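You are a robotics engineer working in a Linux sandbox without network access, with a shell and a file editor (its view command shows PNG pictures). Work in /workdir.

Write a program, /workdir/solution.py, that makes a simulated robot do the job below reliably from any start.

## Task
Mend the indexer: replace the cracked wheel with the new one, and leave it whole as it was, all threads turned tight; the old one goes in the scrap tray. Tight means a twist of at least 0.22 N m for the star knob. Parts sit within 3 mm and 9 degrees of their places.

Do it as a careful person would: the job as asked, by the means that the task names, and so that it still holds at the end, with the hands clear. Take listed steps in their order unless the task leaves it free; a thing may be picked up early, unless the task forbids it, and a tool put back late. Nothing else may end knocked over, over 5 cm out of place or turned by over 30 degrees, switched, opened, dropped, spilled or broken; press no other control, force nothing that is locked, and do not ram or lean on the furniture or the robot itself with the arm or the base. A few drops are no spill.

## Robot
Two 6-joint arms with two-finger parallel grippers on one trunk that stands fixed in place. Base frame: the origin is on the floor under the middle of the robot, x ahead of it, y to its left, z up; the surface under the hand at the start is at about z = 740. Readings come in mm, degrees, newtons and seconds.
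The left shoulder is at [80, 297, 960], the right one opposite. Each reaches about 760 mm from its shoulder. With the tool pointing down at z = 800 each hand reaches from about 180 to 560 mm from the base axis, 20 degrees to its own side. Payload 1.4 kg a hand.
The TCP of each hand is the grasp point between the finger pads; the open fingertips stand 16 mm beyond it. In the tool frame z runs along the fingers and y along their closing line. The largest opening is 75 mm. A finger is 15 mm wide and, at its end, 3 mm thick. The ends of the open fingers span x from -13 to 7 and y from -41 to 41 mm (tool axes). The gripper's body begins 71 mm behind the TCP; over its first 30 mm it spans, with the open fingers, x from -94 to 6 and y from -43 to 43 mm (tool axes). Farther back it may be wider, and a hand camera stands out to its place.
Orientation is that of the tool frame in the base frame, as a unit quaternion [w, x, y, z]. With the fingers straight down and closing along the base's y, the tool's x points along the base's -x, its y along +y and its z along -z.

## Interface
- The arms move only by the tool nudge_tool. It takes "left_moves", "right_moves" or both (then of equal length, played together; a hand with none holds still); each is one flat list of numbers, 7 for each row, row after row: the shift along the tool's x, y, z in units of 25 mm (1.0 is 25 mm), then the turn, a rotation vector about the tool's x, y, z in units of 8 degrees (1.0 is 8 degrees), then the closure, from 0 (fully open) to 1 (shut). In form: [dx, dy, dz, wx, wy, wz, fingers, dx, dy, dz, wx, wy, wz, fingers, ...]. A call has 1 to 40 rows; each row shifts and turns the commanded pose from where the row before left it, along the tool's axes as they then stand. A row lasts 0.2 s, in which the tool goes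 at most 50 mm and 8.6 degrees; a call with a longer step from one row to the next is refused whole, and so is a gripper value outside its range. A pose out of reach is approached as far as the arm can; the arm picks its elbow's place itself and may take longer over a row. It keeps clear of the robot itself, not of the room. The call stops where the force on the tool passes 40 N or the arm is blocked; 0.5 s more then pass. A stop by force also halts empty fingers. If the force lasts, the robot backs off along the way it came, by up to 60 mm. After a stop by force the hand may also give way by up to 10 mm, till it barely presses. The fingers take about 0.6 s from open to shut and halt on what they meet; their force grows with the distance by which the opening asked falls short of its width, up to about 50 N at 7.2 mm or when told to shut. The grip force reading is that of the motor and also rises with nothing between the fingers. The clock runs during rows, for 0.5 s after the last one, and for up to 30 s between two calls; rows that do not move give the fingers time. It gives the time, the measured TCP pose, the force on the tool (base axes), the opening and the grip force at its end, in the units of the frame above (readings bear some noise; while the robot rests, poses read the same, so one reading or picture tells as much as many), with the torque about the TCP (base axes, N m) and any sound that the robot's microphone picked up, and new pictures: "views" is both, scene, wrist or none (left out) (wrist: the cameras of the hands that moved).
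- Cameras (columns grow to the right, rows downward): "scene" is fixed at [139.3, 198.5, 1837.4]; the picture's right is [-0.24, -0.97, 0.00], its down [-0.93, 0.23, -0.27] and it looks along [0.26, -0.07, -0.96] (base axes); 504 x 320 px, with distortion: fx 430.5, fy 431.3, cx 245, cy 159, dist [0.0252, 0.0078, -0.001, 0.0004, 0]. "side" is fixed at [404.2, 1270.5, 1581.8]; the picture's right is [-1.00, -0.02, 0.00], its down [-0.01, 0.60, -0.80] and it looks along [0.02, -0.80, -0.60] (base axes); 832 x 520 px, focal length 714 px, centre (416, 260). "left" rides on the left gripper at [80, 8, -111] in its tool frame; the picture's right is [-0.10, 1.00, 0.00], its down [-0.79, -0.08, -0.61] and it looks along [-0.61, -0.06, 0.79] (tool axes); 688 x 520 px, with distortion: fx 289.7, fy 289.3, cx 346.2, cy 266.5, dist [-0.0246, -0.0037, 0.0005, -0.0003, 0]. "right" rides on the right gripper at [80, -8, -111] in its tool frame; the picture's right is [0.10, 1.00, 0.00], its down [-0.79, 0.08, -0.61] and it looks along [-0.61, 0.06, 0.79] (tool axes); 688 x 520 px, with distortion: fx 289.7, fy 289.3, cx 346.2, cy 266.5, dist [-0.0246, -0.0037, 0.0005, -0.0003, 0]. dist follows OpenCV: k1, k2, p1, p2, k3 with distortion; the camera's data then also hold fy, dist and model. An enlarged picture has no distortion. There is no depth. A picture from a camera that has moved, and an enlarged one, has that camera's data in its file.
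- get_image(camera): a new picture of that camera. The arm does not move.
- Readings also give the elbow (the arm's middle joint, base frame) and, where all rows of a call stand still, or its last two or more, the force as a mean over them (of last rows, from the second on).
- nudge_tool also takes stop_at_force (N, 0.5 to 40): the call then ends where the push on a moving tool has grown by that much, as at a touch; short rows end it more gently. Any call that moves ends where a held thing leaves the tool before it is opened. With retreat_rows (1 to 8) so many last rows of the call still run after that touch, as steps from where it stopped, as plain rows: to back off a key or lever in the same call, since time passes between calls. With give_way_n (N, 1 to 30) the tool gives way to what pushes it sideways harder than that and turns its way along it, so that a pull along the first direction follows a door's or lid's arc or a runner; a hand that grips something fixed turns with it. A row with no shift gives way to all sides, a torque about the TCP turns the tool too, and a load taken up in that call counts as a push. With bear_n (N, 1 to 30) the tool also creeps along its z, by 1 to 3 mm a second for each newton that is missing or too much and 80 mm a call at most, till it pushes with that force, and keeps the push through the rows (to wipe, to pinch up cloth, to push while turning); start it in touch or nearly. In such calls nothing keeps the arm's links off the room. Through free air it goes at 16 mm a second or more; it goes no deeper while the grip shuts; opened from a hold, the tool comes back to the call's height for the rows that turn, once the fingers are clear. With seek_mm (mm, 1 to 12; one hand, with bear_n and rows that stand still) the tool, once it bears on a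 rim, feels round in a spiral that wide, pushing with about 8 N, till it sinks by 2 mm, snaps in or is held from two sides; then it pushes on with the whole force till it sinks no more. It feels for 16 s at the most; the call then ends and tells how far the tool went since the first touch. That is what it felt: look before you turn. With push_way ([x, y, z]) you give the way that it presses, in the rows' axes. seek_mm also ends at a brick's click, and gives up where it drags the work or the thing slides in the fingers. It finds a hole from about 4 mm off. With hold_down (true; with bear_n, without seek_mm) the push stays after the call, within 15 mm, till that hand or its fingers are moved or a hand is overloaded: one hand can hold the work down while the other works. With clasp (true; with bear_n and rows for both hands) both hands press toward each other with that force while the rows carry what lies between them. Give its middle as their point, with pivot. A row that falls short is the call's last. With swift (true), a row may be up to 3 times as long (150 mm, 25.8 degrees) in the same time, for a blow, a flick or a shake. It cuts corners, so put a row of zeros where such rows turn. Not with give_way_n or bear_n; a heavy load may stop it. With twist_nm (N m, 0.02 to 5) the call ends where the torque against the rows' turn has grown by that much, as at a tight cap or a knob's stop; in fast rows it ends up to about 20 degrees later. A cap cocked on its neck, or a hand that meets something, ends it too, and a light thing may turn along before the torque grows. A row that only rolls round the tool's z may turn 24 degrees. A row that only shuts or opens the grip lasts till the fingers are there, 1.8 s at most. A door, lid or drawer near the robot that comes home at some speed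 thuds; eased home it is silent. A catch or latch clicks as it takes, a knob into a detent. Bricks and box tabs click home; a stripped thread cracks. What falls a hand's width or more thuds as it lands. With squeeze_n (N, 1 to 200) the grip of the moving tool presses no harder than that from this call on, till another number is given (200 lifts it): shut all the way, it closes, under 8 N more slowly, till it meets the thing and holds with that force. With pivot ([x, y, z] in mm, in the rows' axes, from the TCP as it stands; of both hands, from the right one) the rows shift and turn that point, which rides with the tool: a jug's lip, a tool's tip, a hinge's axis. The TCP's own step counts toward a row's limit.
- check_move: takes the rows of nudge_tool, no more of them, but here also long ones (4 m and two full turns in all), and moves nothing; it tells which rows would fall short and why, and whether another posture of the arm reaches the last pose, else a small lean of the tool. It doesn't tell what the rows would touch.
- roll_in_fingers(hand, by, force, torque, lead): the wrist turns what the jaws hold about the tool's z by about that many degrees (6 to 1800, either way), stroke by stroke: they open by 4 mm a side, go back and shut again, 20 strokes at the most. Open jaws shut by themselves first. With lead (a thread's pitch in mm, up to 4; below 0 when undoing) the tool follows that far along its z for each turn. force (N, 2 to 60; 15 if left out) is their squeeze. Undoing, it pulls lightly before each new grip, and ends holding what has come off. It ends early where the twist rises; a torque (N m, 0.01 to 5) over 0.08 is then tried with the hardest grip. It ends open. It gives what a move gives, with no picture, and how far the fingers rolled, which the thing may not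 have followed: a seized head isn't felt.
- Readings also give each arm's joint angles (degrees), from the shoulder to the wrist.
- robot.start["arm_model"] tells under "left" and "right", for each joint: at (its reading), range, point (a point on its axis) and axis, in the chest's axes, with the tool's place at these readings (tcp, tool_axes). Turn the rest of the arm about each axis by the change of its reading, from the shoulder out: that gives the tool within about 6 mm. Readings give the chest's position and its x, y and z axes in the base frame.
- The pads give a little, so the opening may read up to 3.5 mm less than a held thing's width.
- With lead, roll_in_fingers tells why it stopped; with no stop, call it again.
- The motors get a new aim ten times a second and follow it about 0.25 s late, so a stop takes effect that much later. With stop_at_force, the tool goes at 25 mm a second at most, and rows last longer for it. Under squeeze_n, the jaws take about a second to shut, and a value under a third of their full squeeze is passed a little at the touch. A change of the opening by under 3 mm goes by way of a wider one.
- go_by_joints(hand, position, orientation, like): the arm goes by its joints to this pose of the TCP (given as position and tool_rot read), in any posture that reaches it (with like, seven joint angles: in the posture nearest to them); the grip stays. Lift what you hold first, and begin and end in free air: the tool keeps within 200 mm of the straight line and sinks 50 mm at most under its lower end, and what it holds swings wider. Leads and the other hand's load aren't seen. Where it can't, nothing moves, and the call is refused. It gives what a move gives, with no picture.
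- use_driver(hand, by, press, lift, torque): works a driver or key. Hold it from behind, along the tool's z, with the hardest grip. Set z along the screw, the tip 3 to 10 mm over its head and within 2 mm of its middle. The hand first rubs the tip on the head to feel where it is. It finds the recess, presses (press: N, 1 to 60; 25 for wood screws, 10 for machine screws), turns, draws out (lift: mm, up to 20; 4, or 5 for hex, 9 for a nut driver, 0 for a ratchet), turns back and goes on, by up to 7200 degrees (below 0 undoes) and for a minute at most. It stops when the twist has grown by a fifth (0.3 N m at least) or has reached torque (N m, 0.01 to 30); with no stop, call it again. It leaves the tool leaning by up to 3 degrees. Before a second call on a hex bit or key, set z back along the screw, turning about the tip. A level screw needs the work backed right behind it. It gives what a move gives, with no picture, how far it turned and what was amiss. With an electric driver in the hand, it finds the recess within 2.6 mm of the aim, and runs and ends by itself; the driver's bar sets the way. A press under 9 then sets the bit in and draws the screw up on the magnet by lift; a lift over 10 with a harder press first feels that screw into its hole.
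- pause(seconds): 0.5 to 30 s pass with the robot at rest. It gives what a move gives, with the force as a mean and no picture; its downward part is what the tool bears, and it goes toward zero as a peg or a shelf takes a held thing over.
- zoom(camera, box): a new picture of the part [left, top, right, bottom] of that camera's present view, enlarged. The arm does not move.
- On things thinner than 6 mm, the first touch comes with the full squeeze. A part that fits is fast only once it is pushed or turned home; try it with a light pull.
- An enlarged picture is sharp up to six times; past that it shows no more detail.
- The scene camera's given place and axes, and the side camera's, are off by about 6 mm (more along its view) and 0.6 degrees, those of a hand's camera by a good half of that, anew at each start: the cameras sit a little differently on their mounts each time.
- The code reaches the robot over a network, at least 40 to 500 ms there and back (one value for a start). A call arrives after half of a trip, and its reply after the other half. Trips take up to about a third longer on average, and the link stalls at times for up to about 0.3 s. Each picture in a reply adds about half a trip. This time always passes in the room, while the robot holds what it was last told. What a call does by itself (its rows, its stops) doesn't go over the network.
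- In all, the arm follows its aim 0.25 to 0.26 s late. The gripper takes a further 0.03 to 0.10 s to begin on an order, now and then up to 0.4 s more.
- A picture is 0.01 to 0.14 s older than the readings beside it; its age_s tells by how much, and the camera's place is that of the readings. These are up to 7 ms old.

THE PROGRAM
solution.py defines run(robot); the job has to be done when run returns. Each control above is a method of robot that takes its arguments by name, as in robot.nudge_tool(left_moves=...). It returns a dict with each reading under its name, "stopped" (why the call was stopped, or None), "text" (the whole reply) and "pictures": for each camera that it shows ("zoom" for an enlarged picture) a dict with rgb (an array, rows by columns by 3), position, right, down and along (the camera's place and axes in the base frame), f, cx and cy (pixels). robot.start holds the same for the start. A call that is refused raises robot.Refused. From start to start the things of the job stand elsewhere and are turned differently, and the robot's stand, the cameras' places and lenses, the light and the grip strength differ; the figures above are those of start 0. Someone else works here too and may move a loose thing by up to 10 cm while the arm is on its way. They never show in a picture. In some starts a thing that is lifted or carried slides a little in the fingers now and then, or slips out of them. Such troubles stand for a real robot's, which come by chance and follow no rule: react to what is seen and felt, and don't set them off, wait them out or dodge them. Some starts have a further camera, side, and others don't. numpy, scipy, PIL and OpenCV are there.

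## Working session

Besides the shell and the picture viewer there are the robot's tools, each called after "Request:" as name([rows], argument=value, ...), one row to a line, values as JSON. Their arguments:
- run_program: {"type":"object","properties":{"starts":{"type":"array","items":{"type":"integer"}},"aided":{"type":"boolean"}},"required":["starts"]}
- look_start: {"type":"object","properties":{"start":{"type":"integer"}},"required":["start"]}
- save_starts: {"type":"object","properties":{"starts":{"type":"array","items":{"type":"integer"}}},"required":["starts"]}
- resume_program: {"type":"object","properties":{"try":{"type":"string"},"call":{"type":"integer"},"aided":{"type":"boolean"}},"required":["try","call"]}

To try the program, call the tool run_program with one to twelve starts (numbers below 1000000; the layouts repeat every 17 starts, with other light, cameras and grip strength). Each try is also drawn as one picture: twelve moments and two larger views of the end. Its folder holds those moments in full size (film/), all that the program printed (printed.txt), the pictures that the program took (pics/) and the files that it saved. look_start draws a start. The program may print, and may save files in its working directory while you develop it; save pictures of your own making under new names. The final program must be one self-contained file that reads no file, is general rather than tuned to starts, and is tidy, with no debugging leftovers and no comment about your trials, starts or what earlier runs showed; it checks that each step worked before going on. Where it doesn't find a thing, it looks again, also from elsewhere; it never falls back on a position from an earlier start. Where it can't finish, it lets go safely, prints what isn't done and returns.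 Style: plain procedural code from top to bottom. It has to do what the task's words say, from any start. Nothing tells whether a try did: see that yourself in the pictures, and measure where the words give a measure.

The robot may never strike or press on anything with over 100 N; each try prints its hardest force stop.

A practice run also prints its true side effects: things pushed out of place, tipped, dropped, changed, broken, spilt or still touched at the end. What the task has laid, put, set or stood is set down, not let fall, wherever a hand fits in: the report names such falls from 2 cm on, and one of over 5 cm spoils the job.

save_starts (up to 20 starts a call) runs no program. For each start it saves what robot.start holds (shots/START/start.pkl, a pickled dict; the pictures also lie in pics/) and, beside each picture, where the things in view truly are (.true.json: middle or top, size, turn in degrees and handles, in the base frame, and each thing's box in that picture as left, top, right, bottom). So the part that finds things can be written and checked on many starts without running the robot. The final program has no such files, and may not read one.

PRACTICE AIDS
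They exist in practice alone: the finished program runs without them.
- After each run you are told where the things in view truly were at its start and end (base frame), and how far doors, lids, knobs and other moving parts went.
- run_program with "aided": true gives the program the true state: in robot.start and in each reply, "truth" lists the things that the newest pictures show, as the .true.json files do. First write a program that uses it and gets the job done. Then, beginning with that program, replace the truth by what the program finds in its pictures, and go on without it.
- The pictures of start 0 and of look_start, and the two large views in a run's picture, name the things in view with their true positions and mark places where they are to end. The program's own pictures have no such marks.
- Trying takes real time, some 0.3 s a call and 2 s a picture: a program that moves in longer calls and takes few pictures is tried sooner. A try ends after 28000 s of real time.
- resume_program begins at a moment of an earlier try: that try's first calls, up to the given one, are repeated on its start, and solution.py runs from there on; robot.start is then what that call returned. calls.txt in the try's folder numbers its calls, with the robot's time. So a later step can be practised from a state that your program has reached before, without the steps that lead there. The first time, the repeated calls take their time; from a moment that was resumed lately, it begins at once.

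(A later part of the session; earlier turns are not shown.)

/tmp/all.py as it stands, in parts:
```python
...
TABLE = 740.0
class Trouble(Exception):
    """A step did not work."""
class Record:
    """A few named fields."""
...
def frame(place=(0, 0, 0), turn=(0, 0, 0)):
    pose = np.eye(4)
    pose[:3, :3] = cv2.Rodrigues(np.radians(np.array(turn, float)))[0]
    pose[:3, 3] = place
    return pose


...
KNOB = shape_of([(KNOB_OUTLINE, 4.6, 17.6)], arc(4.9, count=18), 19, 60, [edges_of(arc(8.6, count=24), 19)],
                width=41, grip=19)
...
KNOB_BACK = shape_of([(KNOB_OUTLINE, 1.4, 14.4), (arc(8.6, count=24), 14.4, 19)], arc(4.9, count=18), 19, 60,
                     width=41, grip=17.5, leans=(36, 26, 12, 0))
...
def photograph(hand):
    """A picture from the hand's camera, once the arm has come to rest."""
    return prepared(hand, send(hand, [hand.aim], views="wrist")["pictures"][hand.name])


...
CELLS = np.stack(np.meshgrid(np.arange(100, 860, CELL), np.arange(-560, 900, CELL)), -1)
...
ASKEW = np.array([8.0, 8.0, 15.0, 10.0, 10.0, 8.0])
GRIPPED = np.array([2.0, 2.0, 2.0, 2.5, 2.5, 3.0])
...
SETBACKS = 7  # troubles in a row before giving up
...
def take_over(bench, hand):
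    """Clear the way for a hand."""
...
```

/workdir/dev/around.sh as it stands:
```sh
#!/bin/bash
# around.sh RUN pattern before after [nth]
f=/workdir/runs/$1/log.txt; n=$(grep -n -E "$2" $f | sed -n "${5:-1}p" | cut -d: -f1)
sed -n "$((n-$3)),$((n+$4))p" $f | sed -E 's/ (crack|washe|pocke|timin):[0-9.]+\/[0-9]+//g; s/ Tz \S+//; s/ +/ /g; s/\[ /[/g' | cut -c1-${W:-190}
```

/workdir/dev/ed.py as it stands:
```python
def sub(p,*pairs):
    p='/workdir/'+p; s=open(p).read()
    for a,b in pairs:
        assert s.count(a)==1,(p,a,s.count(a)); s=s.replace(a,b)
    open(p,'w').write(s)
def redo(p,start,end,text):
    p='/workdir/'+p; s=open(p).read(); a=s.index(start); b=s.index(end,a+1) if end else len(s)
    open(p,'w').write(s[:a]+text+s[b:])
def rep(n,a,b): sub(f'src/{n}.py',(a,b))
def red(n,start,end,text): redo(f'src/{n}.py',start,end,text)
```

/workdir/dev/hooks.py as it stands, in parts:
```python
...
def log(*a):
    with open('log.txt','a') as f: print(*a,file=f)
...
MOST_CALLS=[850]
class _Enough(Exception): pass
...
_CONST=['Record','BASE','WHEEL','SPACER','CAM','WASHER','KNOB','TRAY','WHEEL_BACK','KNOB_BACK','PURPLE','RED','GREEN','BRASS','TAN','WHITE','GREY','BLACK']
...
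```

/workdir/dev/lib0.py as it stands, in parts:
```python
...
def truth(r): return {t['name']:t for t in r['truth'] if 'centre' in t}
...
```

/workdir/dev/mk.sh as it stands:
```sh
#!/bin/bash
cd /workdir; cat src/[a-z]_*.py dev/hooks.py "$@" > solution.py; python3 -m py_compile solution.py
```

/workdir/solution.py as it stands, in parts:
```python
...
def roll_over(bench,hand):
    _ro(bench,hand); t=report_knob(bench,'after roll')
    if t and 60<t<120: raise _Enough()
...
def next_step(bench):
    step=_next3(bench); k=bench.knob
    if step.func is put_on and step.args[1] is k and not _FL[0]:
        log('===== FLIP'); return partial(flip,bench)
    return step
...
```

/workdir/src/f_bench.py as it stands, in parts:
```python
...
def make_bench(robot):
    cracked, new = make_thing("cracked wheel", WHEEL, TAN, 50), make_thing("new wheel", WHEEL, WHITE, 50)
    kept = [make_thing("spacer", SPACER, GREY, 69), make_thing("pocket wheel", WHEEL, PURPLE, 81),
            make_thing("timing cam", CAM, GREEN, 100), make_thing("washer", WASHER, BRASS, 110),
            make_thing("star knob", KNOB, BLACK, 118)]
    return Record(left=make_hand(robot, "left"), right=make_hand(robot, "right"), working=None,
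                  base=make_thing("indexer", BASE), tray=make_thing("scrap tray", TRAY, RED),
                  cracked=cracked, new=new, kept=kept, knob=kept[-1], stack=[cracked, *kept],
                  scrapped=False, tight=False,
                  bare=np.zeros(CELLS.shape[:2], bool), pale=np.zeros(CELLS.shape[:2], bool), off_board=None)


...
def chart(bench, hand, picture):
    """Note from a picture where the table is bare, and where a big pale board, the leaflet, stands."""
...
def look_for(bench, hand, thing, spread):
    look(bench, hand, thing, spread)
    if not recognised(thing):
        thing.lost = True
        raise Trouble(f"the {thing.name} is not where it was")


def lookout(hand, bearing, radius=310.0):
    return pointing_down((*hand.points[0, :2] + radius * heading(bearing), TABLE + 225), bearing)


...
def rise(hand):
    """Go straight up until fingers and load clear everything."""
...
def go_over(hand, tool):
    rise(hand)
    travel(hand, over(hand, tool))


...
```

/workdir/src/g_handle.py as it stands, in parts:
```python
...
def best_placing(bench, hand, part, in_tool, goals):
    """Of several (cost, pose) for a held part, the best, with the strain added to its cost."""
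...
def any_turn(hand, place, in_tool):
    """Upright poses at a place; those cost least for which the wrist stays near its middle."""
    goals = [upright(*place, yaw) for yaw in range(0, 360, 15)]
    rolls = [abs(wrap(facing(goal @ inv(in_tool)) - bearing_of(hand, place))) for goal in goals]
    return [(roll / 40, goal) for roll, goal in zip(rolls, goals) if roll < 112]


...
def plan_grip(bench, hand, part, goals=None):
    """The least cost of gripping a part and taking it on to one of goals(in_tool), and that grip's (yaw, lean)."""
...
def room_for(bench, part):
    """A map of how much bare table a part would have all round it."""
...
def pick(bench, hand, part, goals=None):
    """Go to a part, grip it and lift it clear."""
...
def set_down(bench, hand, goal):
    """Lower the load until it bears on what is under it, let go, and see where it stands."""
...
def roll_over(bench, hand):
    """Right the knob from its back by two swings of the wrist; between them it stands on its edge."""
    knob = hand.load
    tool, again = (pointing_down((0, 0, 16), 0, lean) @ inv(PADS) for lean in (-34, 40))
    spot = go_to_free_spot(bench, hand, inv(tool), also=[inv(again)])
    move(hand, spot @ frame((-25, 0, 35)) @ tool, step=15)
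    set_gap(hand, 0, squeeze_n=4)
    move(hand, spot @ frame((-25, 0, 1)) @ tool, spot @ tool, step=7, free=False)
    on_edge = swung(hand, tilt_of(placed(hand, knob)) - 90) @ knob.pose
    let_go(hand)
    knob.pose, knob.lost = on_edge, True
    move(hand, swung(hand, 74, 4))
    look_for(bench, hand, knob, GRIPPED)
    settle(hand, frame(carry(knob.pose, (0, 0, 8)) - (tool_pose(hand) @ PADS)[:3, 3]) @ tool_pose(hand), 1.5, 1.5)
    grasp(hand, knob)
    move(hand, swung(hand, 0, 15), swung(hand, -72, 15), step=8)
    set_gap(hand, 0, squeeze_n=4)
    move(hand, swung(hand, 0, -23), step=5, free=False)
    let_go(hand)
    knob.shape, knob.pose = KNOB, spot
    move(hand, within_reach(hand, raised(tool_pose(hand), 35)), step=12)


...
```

```bash
cd /workdir; python3 - <<'E'
import sys; sys.path.insert(0,'dev')
from ed import *
rep('g_handle','''    look_for(bench, hand, knob, GRIPPED)
''','''    look_for(bench, hand, knob, ASKEW)
''')
E
cat > dev/flip.py <<'E'
KNOB_UP=Record(**{**vars(KNOB),'leans':KNOB_BACK.leans})
_CONST.append('KNOB_UP'); _FL=[0]; _next3=next_step; _ro=roll_over; _lg=let_go
def report_knob(bench,tag):
    r=bench.left.robot.get_image(camera='scene'); T=truth(r).get('star knob')
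    log('KNOB',tag,T and (T['centre'],T['tilt'])); print('KNOB',tag,T and T['tilt'])
    return T and T['tilt']
def roll_over(bench,hand):
    try: _ro(bench,hand)
    finally:
        t=report_knob(bench,'after roll')
        if t and 60<t<120 and not hand.load: raise _Enough()
def flip(bench):
    k=bench.knob; k.shape=KNOB_UP; _FL[0]+=1
    try:
        pick(bench,take_over(bench,bench.left),k); roll_over(bench,bench.left)
    finally:
        if k.shape is KNOB_UP: k.shape=KNOB
def next_step(bench):
    step=_next3(bench); k=bench.knob
    if getattr(step,'func',0) is put_on and step.args[1] is k and not _FL[0]:
        log('===== FLIP'); return partial(flip,bench)
    return step
E
cat > dev/near.py <<'E'
MOST_CALLS[0]=760; SETBACKS=6; KEEP_PKL=False; STOP[0]=lambda bench,step: step.func is fasten
_next4=next_step; _NEAR={}
def near_beam(bench,part):
    hand=take_over(bench,bench.left); shape=part.shape; leans=shape.leans
    def goals(in_tool,spot): return any_turn(hand,(*spot,TABLE),in_tool)
    for b in (-40,20): go_over(hand,lookout(hand,b,210)); chart(bench,hand,photograph(hand))
    ok=(room_for(bench,part)>10)&(CELLS[...,1]>120)&(CELLS[...,1]<440)&(CELLS[...,0]>196)
    spots=CELLS[ok]; spots=spots[np.argsort(spots[:,0]+_rng.uniform(0,25,len(spots)))][:40:8]
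    try:
        shape.leans=(-24,)
        spot=next((s for s in spots if plan_grip(bench,hand,part,partial(goals,spot=s))[0]<40),None)
        if spot is None: log('no near spot',len(spots)); print('no near spot'); return
        pick(bench,hand,part,partial(goals,spot=spot))
    finally: shape.leans=leans
    goal=best_placing(bench,hand,part,part.pose,goals(part.pose,spot))[1]
    if goal is None: raise Trouble('dev: no near goal')
    go_over(hand,goal@inv(part.pose)); set_down(bench,hand,goal); rise(hand)
    log('NEAR',part.name,goal[:2,3].round()); print('NEAR',part.name,goal[:2,3].round())
    part.pose=frame((70,_rng.uniform(-50,50),0))@part.pose
def next_step(bench):
    if not _NEAR:
        names=[p.name for p in bench.kept[:4]]; _rng.shuffle(names); _NEAR.update({n:k<1 for k,n in enumerate(names)})
        _NEAR['star knob']=_rng.random()<0.55; _FL[0]=int(_NEAR['star knob'])
    step=_next4(bench)
    if getattr(step,'func',0) is put_on and _NEAR.get(step.args[1].name):
        _NEAR[step.args[1].name]=False; log('===== NEAR BEAM'); return partial(near_beam,bench,step.args[1])
    return step
E
find runs -name "fit*.jpg" -delete; find runs/01* -name "*.pkl" -delete; find runs/024_* -name "fit*.pkl" -delete; du -sh runs shots pics
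mkdir -p dev/old/src_034; cp src/* dev/old/src_034/; dev/mk.sh dev/flip.py dev/near.py
```

```text
695M	runs
91M	shots
3.0M	pics
```

Request:
run_program(starts=[108,72,76,80,81,82,83,84,85,86,88,94], aided=true)

```text
start 108: the program ran to its end; ended at 1088 s after 670 calls; force stops 0; side effects: none; picture: runs/034_start108/film.png
truly, at the start (base frame, mm): indexer base middle [373.0, 224.0, 806.0], turned -75.0 degrees; new wheel middle [385.0, 447.0, 753.0], turned 80.0 degrees; pocket wheel middle [373.0, 224.0, 830.0], turned -75.0 degrees; timing cam middle [373.0, 224.0, 845.0], turned -75.0 degrees; clamp washer middle [373.0, 224.0, 854.0], turned -75.0 degrees; star knob middle [373.0, 224.0, 867.0], turned -75.0 degrees; cracked wheel middle [373.0, 224.0, 799.0], turned -75.0 degrees; scrap tray top [336.0, -22.0, 744.0], turned -89.0 degrees; scrap tray middle [336.0, -22.0, 754.0], turned -89.0 degrees; spares tray middle [387.0, 474.0, 745.0], turned -107.0 degrees; indexer leaflet middle [656.0, 170.0, 873.0], turned -98.0 degrees
truly, at the end (base frame, mm): indexer base middle [365.0, 222.0, 806.0], turned -74.0 degrees; new wheel middle [365.0, 222.0, 799.0], turned 16.0 degrees; pocket wheel middle [366.0, 222.0, 830.0], turned -73.0 degrees; timing cam middle [366.0, 222.0, 845.0], turned -73.0 degrees; clamp washer middle [365.0, 222.0, 854.0], turned -103.0 degrees; star knob middle [212.0, 113.0, 750.0], turned 137.0 degrees; cracked wheel middle [330.0, -21.0, 753.0], turned -45.0 degrees; scrap tray top [336.0, -22.0, 744.0], turned -89.0 degrees; spares tray middle [387.0, 474.0, 745.0], turned -107.0 degrees; scrap tray middle [336.0, -22.0, 754.0], turned -89.0 degrees; indexer leaflet middle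 [656.0, 170.0, 873.0], turned -98.0 degrees
Trouble: the cracked wheel slipped out of the left hand
Trouble: the indexer is not seen where it should be
NEAR washer [200. 324.]
Trouble: the washer is not where it was
NEAR star knob [200. 336.]
Trouble: the star knob is not where it was
Trouble: the left hand cannot reach [377. 225. 887.]
Trouble: the star knob is not where it was
Trouble: the left hand falls short of [202. 122. 792.]
Trouble: the left hand falls short of [208. 125. 791.]
Trouble: the left hand falls short of [204. 122. 791.]
Trouble: the left hand falls short of [205. 121. 792.]
Trouble: the left hand falls short of [204. 119. 791.]
Trouble: the left hand falls short of [208. 121. 790.]
Not done: the star knob is not on the shaft

start 72: the program ran to its end; ended at 806 s after 587 calls; force stops 0; side effects: none; picture: runs/034_start72/film.png
truly, at the start (base frame, mm): indexer base middle [416.0, 225.0, 806.0], turned -105.0 degrees; new wheel middle [386.0, 460.0, 753.0], turned 32.0 degrees; pocket wheel middle [416.0, 225.0, 830.0], turned -105.0 degrees; timing cam middle [416.0, 225.0, 845.0], turned -105.0 degrees; clamp washer middle [416.0, 225.0, 854.0], turned -105.0 degrees; star knob middle [416.0, 225.0, 867.0], turned -105.0 degrees; cracked wheel middle [416.0, 225.0, 799.0], turned -105.0 degrees; scrap tray top [358.0, -46.0, 744.0], turned -97.0 degrees; scrap tray middle [358.0, -46.0, 754.0], turned -97.0 degrees; spares tray middle [380.0, 487.0, 745.0], turned -61.0 degrees
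truly, at the end (base frame, mm): indexer base middle [416.0, 225.0, 806.0], turned -105.0 degrees; new wheel middle [416.0, 225.0, 799.0], turned 166.0 degrees; pocket wheel middle [416.0, 225.0, 830.0], turned 75.0 degrees; timing cam middle [416.0, 225.0, 845.0], turned -105.0 degrees; clamp washer middle [415.0, 225.0, 854.0], turned -134.0 degrees; star knob middle [416.0, 225.0, 875.0], turned -2.0 degrees; cracked wheel middle [350.0, -35.0, 753.0], turned -135.0 degrees; scrap tray top [358.0, -46.0, 744.0], turned -97.0 degrees; spares tray middle [380.0, 487.0, 745.0], turned -61.0 degrees; scrap tray middle [358.0, -46.0, 754.0], turned -97.0 degrees
NEAR pocket wheel [248. 176.]
Trouble: the pocket wheel is not where it was
NEAR star knob [216. 284.]
Trouble: the star knob is not where it was
stopped early
The indexer is mended.

start 76: the program ran to its end; ended at 1087 s after 634 calls; force stops 0; side effects: none; picture: runs/034_start76/film.png
truly, at the start (base frame, mm): indexer base middle [481.0, 110.0, 806.0], turned -124.0 degrees; new wheel middle [571.0, 470.0, 753.0], turned -77.0 degrees; wheel spacer middle [481.0, 110.0, 815.0], turned -124.0 degrees; pocket wheel middle [481.0, 110.0, 830.0], turned -124.0 degrees; timing cam middle [481.0, 110.0, 845.0], turned -124.0 degrees; clamp washer middle [481.0, 110.0, 854.0], turned -124.0 degrees; star knob middle [481.0, 110.0, 867.0], turned -124.0 degrees; cracked wheel middle [481.0, 110.0, 799.0], turned -124.0 degrees; scrap tray top [550.0, -134.0, 744.0], turned -73.0 degrees; scrap tray middle [550.0, -134.0, 754.0], turned -73.0 degrees; spares tray middle [572.0, 478.0, 745.0], turned -55.0 degrees
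truly, at the end (base frame, mm): indexer base middle [481.0, 110.0, 806.0], turned -124.0 degrees; new wheel middle [481.0, 110.0, 799.0], turned -124.0 degrees; wheel spacer middle [480.0, 110.0, 815.0], turned -135.0 degrees; pocket wheel middle [481.0, 110.0, 830.0], turned -124.0 degrees; timing cam middle [481.0, 110.0, 845.0], turned -123.0 degrees; clamp washer middle [481.0, 111.0, 854.0], turned 0.0 degrees; star knob middle [481.0, 110.0, 874.0], turned 30.0 degrees; cracked wheel middle [551.0, -138.0, 753.0], turned 165.0 degrees; scrap tray top [550.0, -134.0, 744.0], turned -73.0 degrees; spares tray middle [572.0, 478.0, 745.0], turned -55.0 degrees; scrap tray middle [550.0, -134.0, 754.0], turned -73.0 degrees
NEAR spacer [304. 232.]
Trouble: the spacer is not where it was
NEAR star knob [308. 220.]
Trouble: the star knob is not where it was
stopped early
The indexer is mended.

start 80: the program ran to its end; ended at 879 s after 620 calls; force stops 0; side effects: sw knob is still touched; picture: runs/034_start80/film.png
truly, at the start (base frame, mm): indexer base middle [426.0, 52.0, 806.0], turned -44.0 degrees; new wheel middle [401.0, 329.0, 753.0], turned 158.0 degrees; pocket wheel middle [426.0, 52.0, 830.0], turned -44.0 degrees; timing cam middle [426.0, 52.0, 845.0], turned -44.0 degrees; clamp washer middle [426.0, 52.0, 854.0], turned -44.0 degrees; star knob middle [426.0, 52.0, 867.0], turned -44.0 degrees; cracked wheel middle [426.0, 52.0, 799.0], turned -44.0 degrees; scrap tray top [407.0, -219.0, 744.0], turned -105.0 degrees; scrap tray middle [407.0, -219.0, 754.0], turned -105.0 degrees; spares tray middle [428.0, 309.0, 745.0], turned -80.0 degrees
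truly, at the end (base frame, mm): indexer base middle [421.0, 52.0, 806.0], turned 107.0 degrees; new wheel middle [421.0, 52.0, 799.0], turned -164.0 degrees; pocket wheel middle [421.0, 52.0, 830.0], turned 106.0 degrees; timing cam middle [421.0, 51.0, 845.0], turned 107.0 degrees; clamp washer middle [421.0, 52.0, 854.0], turned 31.0 degrees; star knob middle [419.0, 53.0, 903.0], turned 125.0 degrees; cracked wheel middle [407.0, -218.0, 753.0], turned -75.0 degrees; scrap tray top [407.0, -219.0, 744.0], turned -105.0 degrees; scrap tray middle [407.0, -219.0, 754.0], turned -105.0 degrees; indexer leaflet middle [712.0, 104.0, 873.0], turned -99.0 degrees; spares tray middle [428.0, 309.0, 745.0], turned -80.0 degrees
NEAR spacer [204. 256.]
Trouble: the spacer is not where it was
NEAR star knob [208. 284.]
Trouble: the star knob is not where it was
Trouble: the left hand cannot reach [427.  50. 885.]
Trouble: the indexer is not seen where it should be
Trouble: the indexer is not seen where it should be
Trouble: the indexer is not seen where it should be
Trouble: the indexer is not seen where it should be
Trouble: the indexer is not seen where it should be
Trouble: the indexer is not seen where it should be
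Trouble: the indexer is not seen where it should be
Trouble: the indexer is not seen where it should be
Not done: the star knob is not on the shaft

start 81: the program ran to its end; ended at 1075 s after 640 calls; force stops 0; side effects: none; picture: runs/034_start81/film.png
truly, at the start (base frame, mm): indexer base middle [358.0, 26.0, 806.0], turned -141.0 degrees; new wheel middle [351.0, 265.0, 753.0], turned 15.0 degrees; pocket wheel middle [358.0, 26.0, 830.0], turned -141.0 degrees; timing cam middle [358.0, 26.0, 845.0], turned -141.0 degrees; clamp washer middle [358.0, 26.0, 854.0], turned -141.0 degrees; star knob middle [358.0, 26.0, 867.0], turned -141.0 degrees; cracked wheel middle [358.0, 26.0, 799.0], turned -141.0 degrees; scrap tray top [406.0, -250.0, 744.0], turned -79.0 degrees; scrap tray middle [406.0, -250.0, 754.0], turned -79.0 degrees; spares tray middle [384.0, 263.0, 745.0], turned -78.0 degrees; indexer leaflet middle [664.0, -6.0, 873.0], turned -88.0 degrees
truly, at the end (base frame, mm): indexer base middle [354.0, 25.0, 806.0], turned -141.0 degrees; new wheel middle [354.0, 25.0, 799.0], turned 39.0 degrees; pocket wheel middle [354.0, 25.0, 830.0], turned -141.0 degrees; timing cam middle [354.0, 25.0, 845.0], turned 39.0 degrees; clamp washer middle [354.0, 26.0, 854.0], turned 164.0 degrees; star knob middle [354.0, 25.0, 874.0], turned 101.0 degrees; cracked wheel middle [402.0, -259.0, 753.0], turned 119.0 degrees; scrap tray top [406.0, -250.0, 744.0], turned -79.0 degrees; spares tray middle [384.0, 263.0, 745.0], turned -78.0 degrees; scrap tray middle [406.0, -250.0, 754.0], turned -79.0 degrees
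Trouble: the cracked wheel slipped out of the right hand
Trouble: the timing cam is not where it was
KNOB after roll 180
KNOB after roll 180
Trouble: the star knob is not where it was
KNOB after roll 0
stopped early
The indexer is mended.

start 82: the program ran to its end; ended at 855 s after 611 calls; force stops 0; side effects: none; picture: runs/034_start82/film.png
truly, at the start (base frame, mm): indexer base middle [402.0, 105.0, 806.0], turned -53.0 degrees; new wheel middle [381.0, 442.0, 753.0], turned 23.0 degrees; pocket wheel middle [402.0, 105.0, 830.0], turned -53.0 degrees; timing cam middle [402.0, 105.0, 845.0], turned -53.0 degrees; clamp washer middle [402.0, 105.0, 854.0], turned -53.0 degrees; star knob middle [402.0, 105.0, 867.0], turned -53.0 degrees; cracked wheel middle [402.0, 105.0, 799.0], turned -53.0 degrees; scrap tray top [548.0, -239.0, 744.0], turned -93.0 degrees; spares tray middle [389.0, 421.0, 745.0], turned -118.0 degrees; scrap tray middle [548.0, -239.0, 754.0], turned -93.0 degrees
truly, at the end (base frame, mm): indexer base middle [405.0, 100.0, 806.0], turned -37.0 degrees; new wheel middle [405.0, 100.0, 799.0], turned -129.0 degrees; pocket wheel middle [405.0, 100.0, 830.0], turned 140.0 degrees; timing cam middle [405.0, 100.0, 845.0], turned -39.0 degrees; clamp washer middle [404.0, 100.0, 854.0], turned -91.0 degrees; star knob middle [405.0, 100.0, 875.0], turned -86.0 degrees; cracked wheel middle [550.0, -239.0, 753.0], turned -105.0 degrees; scrap tray top [548.0, -239.0, 744.0], turned -93.0 degrees; spares tray middle [389.0, 421.0, 745.0], turned -118.0 degrees; scrap tray middle [548.0, -239.0, 754.0], turned -93.0 degrees
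NEAR pocket wheel [244. 336.]
Trouble: the pocket wheel is not where it was
NEAR star knob [216. 352.]
Trouble: the star knob is not where it was
Trouble: the left hand cannot reach [409. 107. 885.]
Trouble: the star knob slipped out of the left hand
Trouble: the indexer is not seen where it should be
Trouble: the indexer is not seen where it should be
Trouble: the indexer is not seen where it should be
Trouble: the indexer is not seen where it should be
Not done: the star knob is not on the shaft

start 83: the program ran to its end; ended at 852 s after 577 calls; force stops 0; side effects: none; picture: runs/034_start83/film.png
truly, at the start (base frame, mm): indexer base middle [342.0, 44.0, 806.0], turned -41.0 degrees; new wheel middle [462.0, 282.0, 753.0], turned 167.0 degrees; pocket wheel middle [342.0, 44.0, 830.0], turned -41.0 degrees; timing cam middle [342.0, 44.0, 845.0], turned -41.0 degrees; clamp washer middle [342.0, 44.0, 854.0], turned -41.0 degrees; star knob middle [342.0, 44.0, 867.0], turned -41.0 degrees; cracked wheel middle [342.0, 44.0, 799.0], turned -41.0 degrees; scrap tray top [414.0, -280.0, 744.0], turned -70.0 degrees; scrap tray middle [414.0, -280.0, 754.0], turned -70.0 degrees; spares tray middle [461.0, 310.0, 745.0], turned -102.0 degrees
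truly, at the end (base frame, mm): indexer base middle [342.0, 44.0, 806.0], turned -41.0 degrees; new wheel middle [343.0, 44.0, 799.0], turned 49.0 degrees; pocket wheel middle [343.0, 44.0, 830.0], turned -130.0 degrees; timing cam middle [343.0, 44.0, 845.0], turned -41.0 degrees; clamp washer middle [342.0, 44.0, 854.0], turned -30.0 degrees; star knob middle [342.0, 44.0, 874.0], turned 161.0 degrees; cracked wheel middle [422.0, -282.0, 753.0], turned -180.0 degrees; scrap tray top [414.0, -280.0, 744.0], turned -70.0 degrees; scrap tray middle [414.0, -280.0, 754.0], turned -70.0 degrees; spares tray middle [461.0, 310.0, 745.0], turned -102.0 degrees
NEAR pocket wheel [240. 192.]
Trouble: the pocket wheel is not where it was
KNOB after roll 0
Trouble: the star knob is not where it was
stopped early
The indexer is mended.

start 84: the program ran to its end; ended at 965 s after 656 calls; force stops 0; side effects: none; picture: runs/034_start84/film.png
truly, at the start (base frame, mm): indexer base middle [390.0, 54.0, 806.0], turned -122.0 degrees; new wheel middle [498.0, 310.0, 753.0], turned -52.0 degrees; pocket wheel middle [390.0, 54.0, 830.0], turned -122.0 degrees; timing cam middle [390.0, 54.0, 845.0], turned -122.0 degrees; clamp washer middle [390.0, 54.0, 854.0], turned -122.0 degrees; star knob middle [390.0, 54.0, 867.0], turned -122.0 degrees; cracked wheel middle [390.0, 54.0, 799.0], turned -122.0 degrees; scrap tray top [474.0, -224.0, 744.0], turned -57.0 degrees; scrap tray middle [474.0, -224.0, 754.0], turned -57.0 degrees; spares tray middle [511.0, 331.0, 745.0], turned -94.0 degrees
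truly, at the end (base frame, mm): indexer base middle [390.0, 54.0, 806.0], turned -122.0 degrees; new wheel middle [390.0, 54.0, 799.0], turned 149.0 degrees; pocket wheel middle [390.0, 54.0, 830.0], turned -122.0 degrees; timing cam middle [390.0, 54.0, 845.0], turned 58.0 degrees; clamp washer middle [389.0, 54.0, 854.0], turned -59.0 degrees; star knob middle [390.0, 54.0, 874.0], turned 108.0 degrees; cracked wheel middle [479.0, -226.0, 753.0], turned 106.0 degrees; scrap tray top [474.0, -224.0, 744.0], turned -57.0 degrees; spares tray middle [511.0, 331.0, 745.0], turned -94.0 degrees; scrap tray middle [474.0, -224.0, 754.0], turned -57.0 degrees
NEAR timing cam [264. 212.]
Trouble: the timing cam is not where it was
KNOB after roll 180
KNOB after roll 180
Trouble: the star knob is not where it was
KNOB after roll 0
stopped early
The indexer is mended.

start 85: the program ran to its end; ended at 919 s after 634 calls; force stops 0; side effects: none; picture: runs/034_start85/film.png
truly, at the start (base frame, mm): indexer base middle [424.0, 162.0, 806.0], turned -104.0 degrees; new wheel middle [401.0, 530.0, 753.0], turned -135.0 degrees; pocket wheel middle [424.0, 162.0, 830.0], turned -104.0 degrees; timing cam middle [424.0, 162.0, 845.0], turned -104.0 degrees; clamp washer middle [424.0, 162.0, 854.0], turned -104.0 degrees; star knob middle [424.0, 162.0, 867.0], turned -104.0 degrees; cracked wheel middle [424.0, 162.0, 799.0], turned -104.0 degrees; scrap tray top [449.0, -80.0, 744.0], turned -88.0 degrees; scrap tray middle [449.0, -80.0, 754.0], turned -88.0 degrees; spares tray middle [426.0, 502.0, 745.0], turned -100.0 degrees; indexer leaflet middle [717.0, 188.0, 873.0], turned -108.0 degrees
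truly, at the end (base frame, mm): indexer base middle [424.0, 162.0, 806.0], turned -104.0 degrees; new wheel middle [424.0, 163.0, 799.0], turned 166.0 degrees; pocket wheel middle [424.0, 162.0, 830.0], turned 76.0 degrees; timing cam middle [424.0, 163.0, 845.0], turned -104.0 degrees; clamp washer middle [424.0, 163.0, 854.0], turned -15.0 degrees; star knob middle [424.0, 162.0, 874.0], turned 152.0 degrees; cracked wheel middle [445.0, -80.0, 753.0], turned -135.0 degrees; scrap tray top [449.0, -80.0, 744.0], turned -88.0 degrees; spares tray middle [426.0, 502.0, 745.0], turned -100.0 degrees; scrap tray middle [449.0, -80.0, 754.0], turned -88.0 degrees
Trouble: the spacer is not where it was
NEAR pocket wheel [244. 384.]
Trouble: the pocket wheel is not where it was
KNOB after roll 180
KNOB after roll 180
Trouble: the star knob is not where it was
KNOB after roll 0
stopped early
The indexer is mended.

start 86: the program ran to its end; ended at 888 s after 626 calls; force stops 0; side effects: none; picture: runs/034_start86/film.png
truly, at the start (base frame, mm): indexer base middle [349.0, 62.0, 806.0], turned -91.0 degrees; new wheel middle [366.0, 245.0, 749.0], turned 38.0 degrees; pocket wheel middle [349.0, 62.0, 830.0], turned -91.0 degrees; timing cam middle [349.0, 62.0, 845.0], turned -91.0 degrees; clamp washer middle [349.0, 62.0, 854.0], turned -91.0 degrees; star knob middle [349.0, 62.0, 867.0], turned -91.0 degrees; cracked wheel middle [349.0, 62.0, 799.0], turned -91.0 degrees; scrap tray top [399.0, -202.0, 744.0], turned -87.0 degrees; scrap tray middle [399.0, -202.0, 754.0], turned -87.0 degrees; spares tray middle [368.0, 413.0, 745.0], turned -82.0 degrees
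truly, at the end (base frame, mm): indexer base middle [349.0, 61.0, 806.0], turned -91.0 degrees; new wheel middle [349.0, 62.0, 799.0], turned -91.0 degrees; pocket wheel middle [349.0, 61.0, 830.0], turned -91.0 degrees; timing cam middle [349.0, 61.0, 845.0], turned -91.0 degrees; clamp washer middle [349.0, 61.0, 854.0], turned -105.0 degrees; star knob middle [349.0, 61.0, 874.0], turned 150.0 degrees; cracked wheel middle [399.0, -212.0, 753.0], turned 120.0 degrees; scrap tray top [399.0, -202.0, 744.0], turned -87.0 degrees; spares tray middle [368.0, 413.0, 745.0], turned -82.0 degrees; scrap tray middle [399.0, -202.0, 754.0], turned -87.0 degrees
NEAR spacer [200. 184.]
Trouble: the spacer is not where it was
Trouble: the spacer is not on its seat
KNOB after roll 0
Trouble: the star knob is not where it was
stopped early
The indexer is mended.

start 88: the program ran to its end; ended at 1168 s after 690 calls; force stops 0; side effects: none; picture: runs/034_start88/film.png
truly, at the start (base frame, mm): indexer base middle [459.0, 99.0, 806.0], turned -127.0 degrees; new wheel middle [515.0, 463.0, 753.0], turned -54.0 degrees; pocket wheel middle [459.0, 99.0, 830.0], turned -127.0 degrees; timing cam middle [459.0, 99.0, 845.0], turned -127.0 degrees; clamp washer middle [459.0, 99.0, 854.0], turned -127.0 degrees; star knob middle [459.0, 99.0, 867.0], turned -127.0 degrees; cracked wheel middle [459.0, 99.0, 799.0], turned -127.0 degrees; scrap tray top [467.0, -145.0, 744.0], turned -86.0 degrees; scrap tray middle [467.0, -145.0, 754.0], turned -86.0 degrees
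truly, at the end (base frame, mm): indexer base middle [459.0, 99.0, 806.0], turned -127.0 degrees; new wheel middle [459.0, 99.0, 799.0], turned 53.0 degrees; pocket wheel middle [459.0, 98.0, 830.0], turned -127.0 degrees; timing cam middle [459.0, 98.0, 845.0], turned -127.0 degrees; clamp washer middle [460.0, 99.0, 854.0], turned -179.0 degrees; star knob middle [459.0, 99.0, 875.0], turned -63.0 degrees; cracked wheel middle [469.0, -154.0, 753.0], turned -180.0 degrees; scrap tray top [467.0, -146.0, 744.0], turned -86.0 degrees; spares tray middle [539.0, 470.0, 745.0], turned -81.0 degrees; scrap tray middle [467.0, -146.0, 754.0], turned -86.0 degrees
NEAR spacer [296. 324.]
Trouble: the spacer is not where it was
KNOB after roll 0
Trouble: the star knob is not where it was
Trouble: the indexer is not seen where it should be
Trouble: the indexer is not seen where it should be
Trouble: the indexer is not seen where it should be
Trouble: the indexer is not seen where it should be
Trouble: the star knob sticks on the shaft
stopped early
The indexer is mended.

start 94: the program ran to its end; ended at 812 s after 588 calls; force stops 0; side effects: none; picture: runs/034_start94/film.png
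truly, at the start (base frame, mm): indexer base middle [310.0, 81.0, 806.0], turned -41.0 degrees; new wheel middle [418.0, 410.0, 753.0], turned -78.0 degrees; pocket wheel middle [310.0, 81.0, 830.0], turned -41.0 degrees; timing cam middle [310.0, 81.0, 845.0], turned -41.0 degrees; clamp washer middle [310.0, 81.0, 854.0], turned -41.0 degrees; star knob middle [310.0, 81.0, 867.0], turned -41.0 degrees; cracked wheel middle [310.0, 81.0, 799.0], turned -41.0 degrees; scrap tray top [361.0, -150.0, 744.0], turned -98.0 degrees; scrap tray middle [361.0, -150.0, 754.0], turned -98.0 degrees; spares tray middle [410.0, 408.0, 745.0], turned -78.0 degrees
truly, at the end (base frame, mm): indexer base middle [310.0, 81.0, 806.0], turned -41.0 degrees; new wheel middle [311.0, 81.0, 799.0], turned 139.0 degrees; pocket wheel middle [311.0, 81.0, 830.0], turned -131.0 degrees; timing cam middle [310.0, 81.0, 845.0], turned -41.0 degrees; clamp washer middle [310.0, 81.0, 854.0], turned -32.0 degrees; star knob middle [310.0, 81.0, 875.0], turned 108.0 degrees; cracked wheel middle [364.0, -154.0, 753.0], turned 178.0 degrees; scrap tray top [361.0, -150.0, 744.0], turned -98.0 degrees; spares tray middle [410.0, 409.0, 745.0], turned -78.0 degrees; scrap tray middle [361.0, -150.0, 754.0], turned -98.0 degrees
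NEAR pocket wheel [204. 436.]
Trouble: the pocket wheel is not where it was
NEAR star knob [200. 400.]
Trouble: the star knob is not where it was
stopped early
The indexer is mended.
```

```bash
cd /workdir; cat src/[a-z]_*.py > solution.py; echo ---80; W=165 dev/around.sh 034_start80 "TROUBLE the left hand cannot reach" 3 62 | grep -v "tumble\|set_gap\|settle"
```

```text
---80
c585 t=833.8 l move<feel_round<slide_down<thread_on [425.9 53.9 888.9] yaw 60 lean 24.9 F [-6.4, -0.3, -2.3] gap 39.7 
c586 t=835.4 l move<slide_down<thread_on<start_thread [425.5 51.6 888.1] yaw 60 lean 24.9 F [0.6, 1.3, 2.7] gap 39.7 
 fit164 look<check_load<slide_down<thread_on dT [0.42 0.38 -0.07 0.02 0.01 0.08] star :0.99/183 index:0.75/117 new w:0.86/51 [424.52 49.57 865.1 150.23 0.54] in [-7.
TROUBLE the left hand cannot reach [427. 50. 885.]
c589 t=837.5 l let_go<recover<worked [426.3 52.9 888.7] yaw 60 lean 24.9 F [1.5, -0.2, 0.4] gap 39.7 
c591 t=839.8 l move<rise<recover<worked [425.3 53.7 910.2] yaw 61 lean 25.1 F [-0.6, -0.1, -2.5] gap 58.5 
STATE 19 call 591
===== set_aside star knob left cpu 44
c592 t=848.2 l travel<go_over<grip_knob<unscrew [423.4 49.3 914. ] yaw -146 lean 0.2 F [5.0, -3.0, 1.3] gap 58.5 
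 fit165 look<look_for<grip_knob<unscrew dT [-0.7 -0.65 -3.12 0.32 0.51 0.01] star :0.97/211 index:0.79/144 new w:0.83/99 [424.76 49.23 865.44 149.84 0.63] ERR [-0.3 
c597 t=852.9 l move<grip_knob<unscrew<set_aside [425.3 46. 889.5] yaw -147 lean 0.4 F [0.8, -0.2, 2.0] gap 74.4 
 fit166 look<look_for<grip_knob<unscrew dT [0.67 0.33 0.58 -0.03 -0.04 0.11] star :0.96/209 index:0.69/121 new w:0.87/98 [424.73 48.74 864.69 150.36 0.05] ERR [-0.3 
c602 t=860.9 l move<turn_knob<unscrew<set_aside [415.6 36.6 883.2] yaw 68 lean 2.0 F [6.2, -2.3, 0.1] gap 38.6 
c603 t=862.3 l move<unscrew<set_aside<worked [414.6 36.3 888.7] yaw 68 lean 2.1 F [-0.1, 0.2, -3.7] gap 38.6 
c604 t=863.7 l move<rise<lift<unscrew [412.4 37.6 909.5] yaw 68 lean 2.1 F [-0.5, 0.1, -3.7] gap 38.6 
 fit167 look<check_load<lift<unscrew dT [-0.36 -0.1 0.66 -0.06 0.01 -0.07] star :0.29/51 index:0.10/14 new w:0.23/27 [409.33 49.9 891.75 4.57 2.13] in [-1.82 0.72 18
 fit168 look<check_load<lift<unscrew dT [-0.05 0.01 0.08 -0.01 -0.01 -0.02] star :0.48/82 index:0.12/19 new w:0.22/29 [415.15 63.08 901.87 1.56 24.71] in [-15.86 0.4
 fit169 lock_on<look<check_load<lift dT [1.8 -0.24 0.08 -0.01 -0.04 0.18] index:0.19/26 [425.02 48.85 740. -44.89 0. ] ERR [4. -3.2 0.5] -151.9 true tilt 0
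 fit170 lock_on<look<check_load<lift dT [-0.09 0.34 -0.12 0.15 -0. 0.01] index:0.13/17 new w:0.12/7 [425.02 48.85 740. -44.89 0. ] ERR [4. -3.2 0.5] -151.9 true tilt
TROUBLE the indexer is not seen where it should be
 fit171 look<recover<worked dT [0.68 -0.47 -0.12 0. 0.05 -0. ] star :0.48/82 index:0.11/17 new w:0.19/19 [418.2 64.59 902.54 1.55 25.34] in [-15.73 0.32 7.5 ] ERR [4
 fit172 look<recover<worked dT [0.06 -0.18 0.1 -0.01 0.05 0.02] star :0.90/163 index:0.12/19 new w:0.22/22 [419.41 66.45 891.39 4.7 1.22] in [-18.49 -0.09 18.64] ERR
 fit173 lock_on<look<recover<worked dT [0.79 2.77 -0.02 0.07 -0.02 0.13] index:0.19/24 [425.02 48.85 740. -44.89 0. ] ERR [4. -3.2 0.5] -151.9 true tilt 0
 fit174 lock_on<look<recover<worked dT [-0.37 -0.13 -0.04 -0.05 0.04 0.09] index:0.09/11 new w:0.16/10 [425.02 48.85 740. -44.89 0. ] ERR [4. -3.2 0.5] -151.9 true t
TROUBLE the indexer is not seen where it should be
 fit175 look<recover<worked dT [0.08 -0.05 0.23 -0. 0.09 -0.06] star :0.86/154 index:0.09/13 new w:0.19/20 [417.17 63.67 892.72 4.89 1.13] in [-17.87 0.03 18.07] ERR
 fit176 lock_on<look<recover<worked dT [2.03 2.38 -0.07 0.05 0.05 0.24] index:0.14/18 [425.02 48.85 740. -44.89 0. ] ERR [4. -3.2 0.5] -151.9 true tilt 0
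 fit177 lock_on<look<recover<worked dT [0.01 -0.49 -0.29 0.09 0.04 -0.03] index:0.06/8 new w:0.14/8 [425.02 48.85 740. -44.89 0. ] ERR [4. -3.2 0.5] -151.9 true tilt
TROUBLE the indexer is not seen where it should be
 fit178 look<recover<worked dT [0.34 0.01 -0.5 0.1 0.23 0.14] star :0.85/152 index:0.05/8 new w:0.17/18 [416.39 60.31 892.63 5.1 1.36] in [-17.71 0.05 17.97] ERR [5.
 fit179 lock_on<look<recover<worked dT [0.35 -0.44 -0.25 0.08 -0.04 -0.03] index:0.15/19 [425.02 48.85 740. -44.89 0. ] ERR [4. -3.2 0.5] -151.9 true tilt 0
 fit180 lock_on<look<recover<worked dT [-0.43 -0.8 -0.03 -0.01 -0.04 -0.14] index:0.19/24 new w:0.19/14 [425.02 48.85 740. -44.89 0. ] ERR [4. -3.2 0.5] -151.9 true 
TROUBLE the indexer is not seen where it should be
 fit181 look<recover<worked dT [1.01 -1.36 -0.11 -0.03 0.07 -0.4 ] star :0.86/157 index:0.07/10 new w:0.09/8 [423.01 51.34 892.68 4.8 1.32] in [-17.7 0.05 17.95] ERR
 fit182 lock_on<look<recover<worked dT [0.47 -0.68 0.03 0.03 0. -0.05] index:0.20/26 [425.02 48.85 740. -44.89 0. ] ERR [4. -3.2 0.5] -151.9 true tilt 0
 fit183 lock_on<look<recover<worked dT [0.86 -0.82 0.15 -0.17 0.11 -0.08] index:0.20/26 new w:0.22/13 [425.02 48.85 740. -44.89 0. ] ERR [4. -3.2 0.5] -151.9 true ti
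TROUBLE the indexer is not seen where it should be
 fit184 look<recover<worked<<genexpr> dT [-0.06 0.07 0.04 -0.05 -0.25 -0.24] star :0.86/154 index:0.11/16 new w:0.12/11 [423.18 51.24 892.96 4.54 1.12] in [-17.68 0.
 fit185 lock_on<look<recover<worked dT [1.58 1.67 0.25 -0.09 -0.01 0.46] index:0.20/24 [425.02 48.85 740. -44.89 0. ] ERR [4. -3.2 0.5] -151.9 true tilt 0
 fit186 lock_on<look<recover<worked dT [0.51 0.35 0.28 -0.21 0.09 0.04] index:0.15/18 new w:0.23/17 [425.02 48.85 740. -44.89 0. ] ERR [4. -3.2 0.5] -151.9 true tilt
TROUBLE the indexer is not seen where it should be
 fit187 look<recover<worked<<genexpr> dT [-0.02 0.07 -0.15 -0.04 -0.03 0.1 ] star :0.87/155 index:0.11/16 new w:0.08/7 [423.3 51.31 893.02 4.69 0.91] in [-17.68 0.06
 fit188 lock_on<look<recover<worked dT [-2.05 -0.66 0.19 -0.01 0.1 -0.17] index:0.11/13 [425.02 48.85 740. -44.89 0. ] ERR [4. -3.2 0.5] -151.9 true tilt 0
 fit189 lock_on<look<recover<worked dT [0.28 -0.09 0.22 -0.07 0.15 0.22] index:0.13/16 new w:0.27/20 [425.02 48.85 740. -44.89 0. ] ERR [4. -3.2 0.5] -151.9 true til
TROUBLE the indexer is not seen where it should be
 fit190 look<recover<worked<<genexpr> dT [-0.01 0.08 0.19 -0.07 -0.02 0.1 ] star :0.89/159 index:0.10/15 new w:0.14/12 [423.37 51.3 893.4 4.76 0.88] in [-17.69 0.07 
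 fit191 lock_on<look<recover<worked dT [1.6 -2. 0.47 -0.21 -0.12 -0.01] index:0.17/22 [425.02 48.85 740. -44.89 0. ] ERR [4. -3.2 0.5] -151.9 true tilt 0
 fit192 lock_on<look<recover<worked dT [0.12 -0.66 0. -0.03 -0.09 -0.05] index:0.17/23 new w:0.25/15 [425.02 48.85 740. -44.89 0. ] ERR [4. -3.2 0.5] -151.9 true til
TROUBLE the indexer is not seen where it should be
```

```bash
cd /workdir; echo ---88; W=165 dev/around.sh 034_start88 "TROUBLE the indexer" 6 8 | grep -v "tumble"; grep -E "look<.*(roll_over|sight)" runs/034_start88/log.txt | tail -4 | sed -E 's/ +/ /g'| cut -c1-170;  echo ---108; W=165 dev/around.sh 034_start108 "TROUBLE the indexer" 22 3 | grep -v "tumble\|sightings"; W=165 dev/around.sh 034_start108 "TROUBLE the left hand falls" 28 1 | awk '!/tumble/ || /:0\.[6-9]/'
```

```text
---88
 fit257 lock_on<look<sight<find dT [-0.93 4.92 -0.48 0.18 0.13 0.3 ] index:0.60/54 [456.91 95.58 740. -127.56 0. ] ERR [-2.1 -3.4 0.5] -0.6 true tilt 0
 fit258 lock_on<look<sight<find dT [0.43 0.28 -0.88 -0.16 0.27 0.15] index:0.47/48 new w:0.64/79 space:0.31/4 [456.91 95.58 740. -127.56 0. ] ERR [-2.1 -3.4 0.5] -0.
TROUBLE the indexer is not seen where it should be
STATE 17 call 558
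===== search star knob cpu 50
 sightings star knob 742.0 0.85@[424. 28.] 0.51@[457. 85.] 0.51@[255. 167.]
 sightings star knob 753.0 0.83@[411. 50.] 0.51@[442. 102.] 0.39@[496. 45.]
 sightings star knob 857.3 0.10@[560. 197.] 0.08@[489. 227.] 0.07@[531. 224.]
 sightings star knob 858.0 0.10@[558. 198.] 0.08@[486. 226.] 0.07@[491. 174.]
 sightings star knob 784.0 0.66@[374. 109.] 0.50@[440. 104.] 0.35@[347. 145.]
 sightings star knob 849.6 0.48@[326. 227.] 0.22@[481. 227.] 0.13@[511. 223.]
 fit672 tumble<look<sight<find dT [-0.5 0.69 -0.04 0.02 0.02 0.05] finge:0.38/96 [324.63 226.84 855.37 7.23 41.81] 
 fit673 look<sight<find<<genexpr> dT [-0.69 -2.38 2.46 0.14 0.16 -0.23] star :0.84/194 [296.24 309.39 738.1 7.04 0.05] ERR [ 1.2 -7.8 -2.4] 0.6 true tilt 0
 fit674 tumble<look<sight<find dT [-0. -0.12 0.02 -0. -0. -0.01] finge:0.85/196 [296.16 309.73 737.56 7.07 0.17] 
 fit675 tumble<look<sight<find dT [ 0. -0.14 0.02 -0. -0. -0.01] finge:0.60/152 [296.14 309.76 740.69 7.05 0.23] 
---108
 fit47 look<look_for<pick<scrap dT [0.35 -0.41 0.08 -0.01 0. -0.01] index:0.85/233 [374.02 224.5 790.5 -74.22 0.04] ERR [0. 0.3 1. ] -0.0 true tilt 0
c241 t=413.0 l move<settle<pick<scrap [373.6 224.6 814.6] yaw -119 lean 0.3 F [-0.2, -0.1, 2.6] gap 52.1 
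c242 t=414.8 l set_gap<grasp<pick<scrap [373.9 224.2 814.4] yaw -119 lean 0.2 F [-0.2, -0.1, 3.5] gap 33.0 
TROUBLE the cracked wheel slipped out of the left hand
c243 t=419.9 l move<pull_off<lift<pick [368. 223.4 856.9] yaw -119 lean 2.6 F [0.3, 0.2, 0.4] gap 16.6 stopped in row 17 (left hand): the force on the tool changed b
c244 t=421.0 l set_gap<recover<worked [368.4 223.8 857. ] yaw -119 lean 2.3 F [0.1, -0.1, -0.2] gap 49.6 
c245 t=422.8 l move<rise<recover<worked [369.1 224. 913.5] yaw -119 lean 1.9 F [-0.6, 0.4, -2.9] gap 49.6 
STATE 7 call 245
===== search cracked wheel cpu 20
 fit48 look<sight<find<<genexpr> dT [0.4 -0.62 0.19 -0.02 -0.07 -0.15] index:0.29/94 [368.1 222.58 791.45 16.28 0.05] ERR [-6.9 -1.7 2. ] 0.5 true tilt 0
 fit51 lock_on<look<sight<find dT [-1.33 -0.44 -0.36 0.05 0.08 -0.67] index:0.89/151 [373.97 224.24 740. -74.21 0. ] ERR [9. 2.2 0.5] -0.2 true tilt 0
 fit52 lock_on<look<sight<find dT [-0.02 -0.1 -0.24 0.01 0.04 -0.08] index:0.88/149 [373.97 224.24 740. -74.21 0. ] ERR [9. 2.2 0.5] -0.2 true tilt 0
TROUBLE the indexer is not seen where it should be
STATE 8 call 248
===== search cracked wheel cpu 22
c642 t=1028.1 l travel<go_over<find<<genexpr> [371. 222.5 939.5] yaw -14 lean 0.1 F [-6.5, 0.9, -1.4] gap 74.8 
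 sightings star knob 742.0 0.77@[224. 121.] 0.49@[397. 154.] 0.42@[609. 183.]
 sightings star knob 753.0 0.45@[393. 159.] 0.36@[343. 207.] 0.24@[409. 173.]
 sightings star knob 857.3 0.42@[244. 171.] 0.40@[478. 204.] 0.32@[369. 190.]
 sightings star knob 858.0 0.41@[243. 172.] 0.40@[477. 204.] 0.32@[369. 190.]
 sightings star knob 784.0 0.43@[388. 170.] 0.29@[336. 211.] 0.19@[243. 144.]
 sightings star knob 849.6 0.56@[243. 171.] 0.44@[503. 200.] 0.34@[372. 188.]
 fit640 look<sight<find<<genexpr> dT [0.01 0.04 -0.16 0.01 0.03 0.01] star :0.26/36 [223.14 121.33 742.16 17.82 0.01] ERR [2.6 5.5 1.7] 1.0 true tilt 180
 fit641 look<sight<find<<genexpr> dT [0.02 0.02 -0.38 0.01 0. -0.01] star :0.61/78 [220.83 119.37 743.14 18.23 0.01] ERR [0.3 3.6 2.6] 1.4 true tilt 180
 fit642 tumble<look<sight<find dT [0.03 -0.06 0.09 -0.02 -0.01 0.01] finge:0.71/91 [220.57 119.99 739.17 16.61 5.65] 
 fit643 tumble<look<sight<find dT [0.08 0.14 0.18 0. -0.02 0.01] finge:0.87/124 [219.94 118.25 739.51 16.94 1.62] 
STATE 24 call 645
===== put_on star knob cpu 82
c646 t=1036.6 l travel<go_over<pick<put_on [221.7 124.2 915.4] yaw -88 lean 36.1 F [5.2, -0.4, 1.5] gap 74.8 
c647 t=1037.9 l set_gap<pick<put_on<worked [221.9 123.5 915.1] yaw -89 lean 36.2 F [1.3, -0.6, 0.8] gap 59.4 
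TROUBLE the left hand falls short of [202. 122. 792.]
c648 t=1039.5 l move<pick<put_on<worked [212.4 128.1 844.4] yaw -87 lean 34.4 F [0.0, 0.5, 1.4] gap 59.4 left hand out of reach, approached as far as the arm can: ro
```

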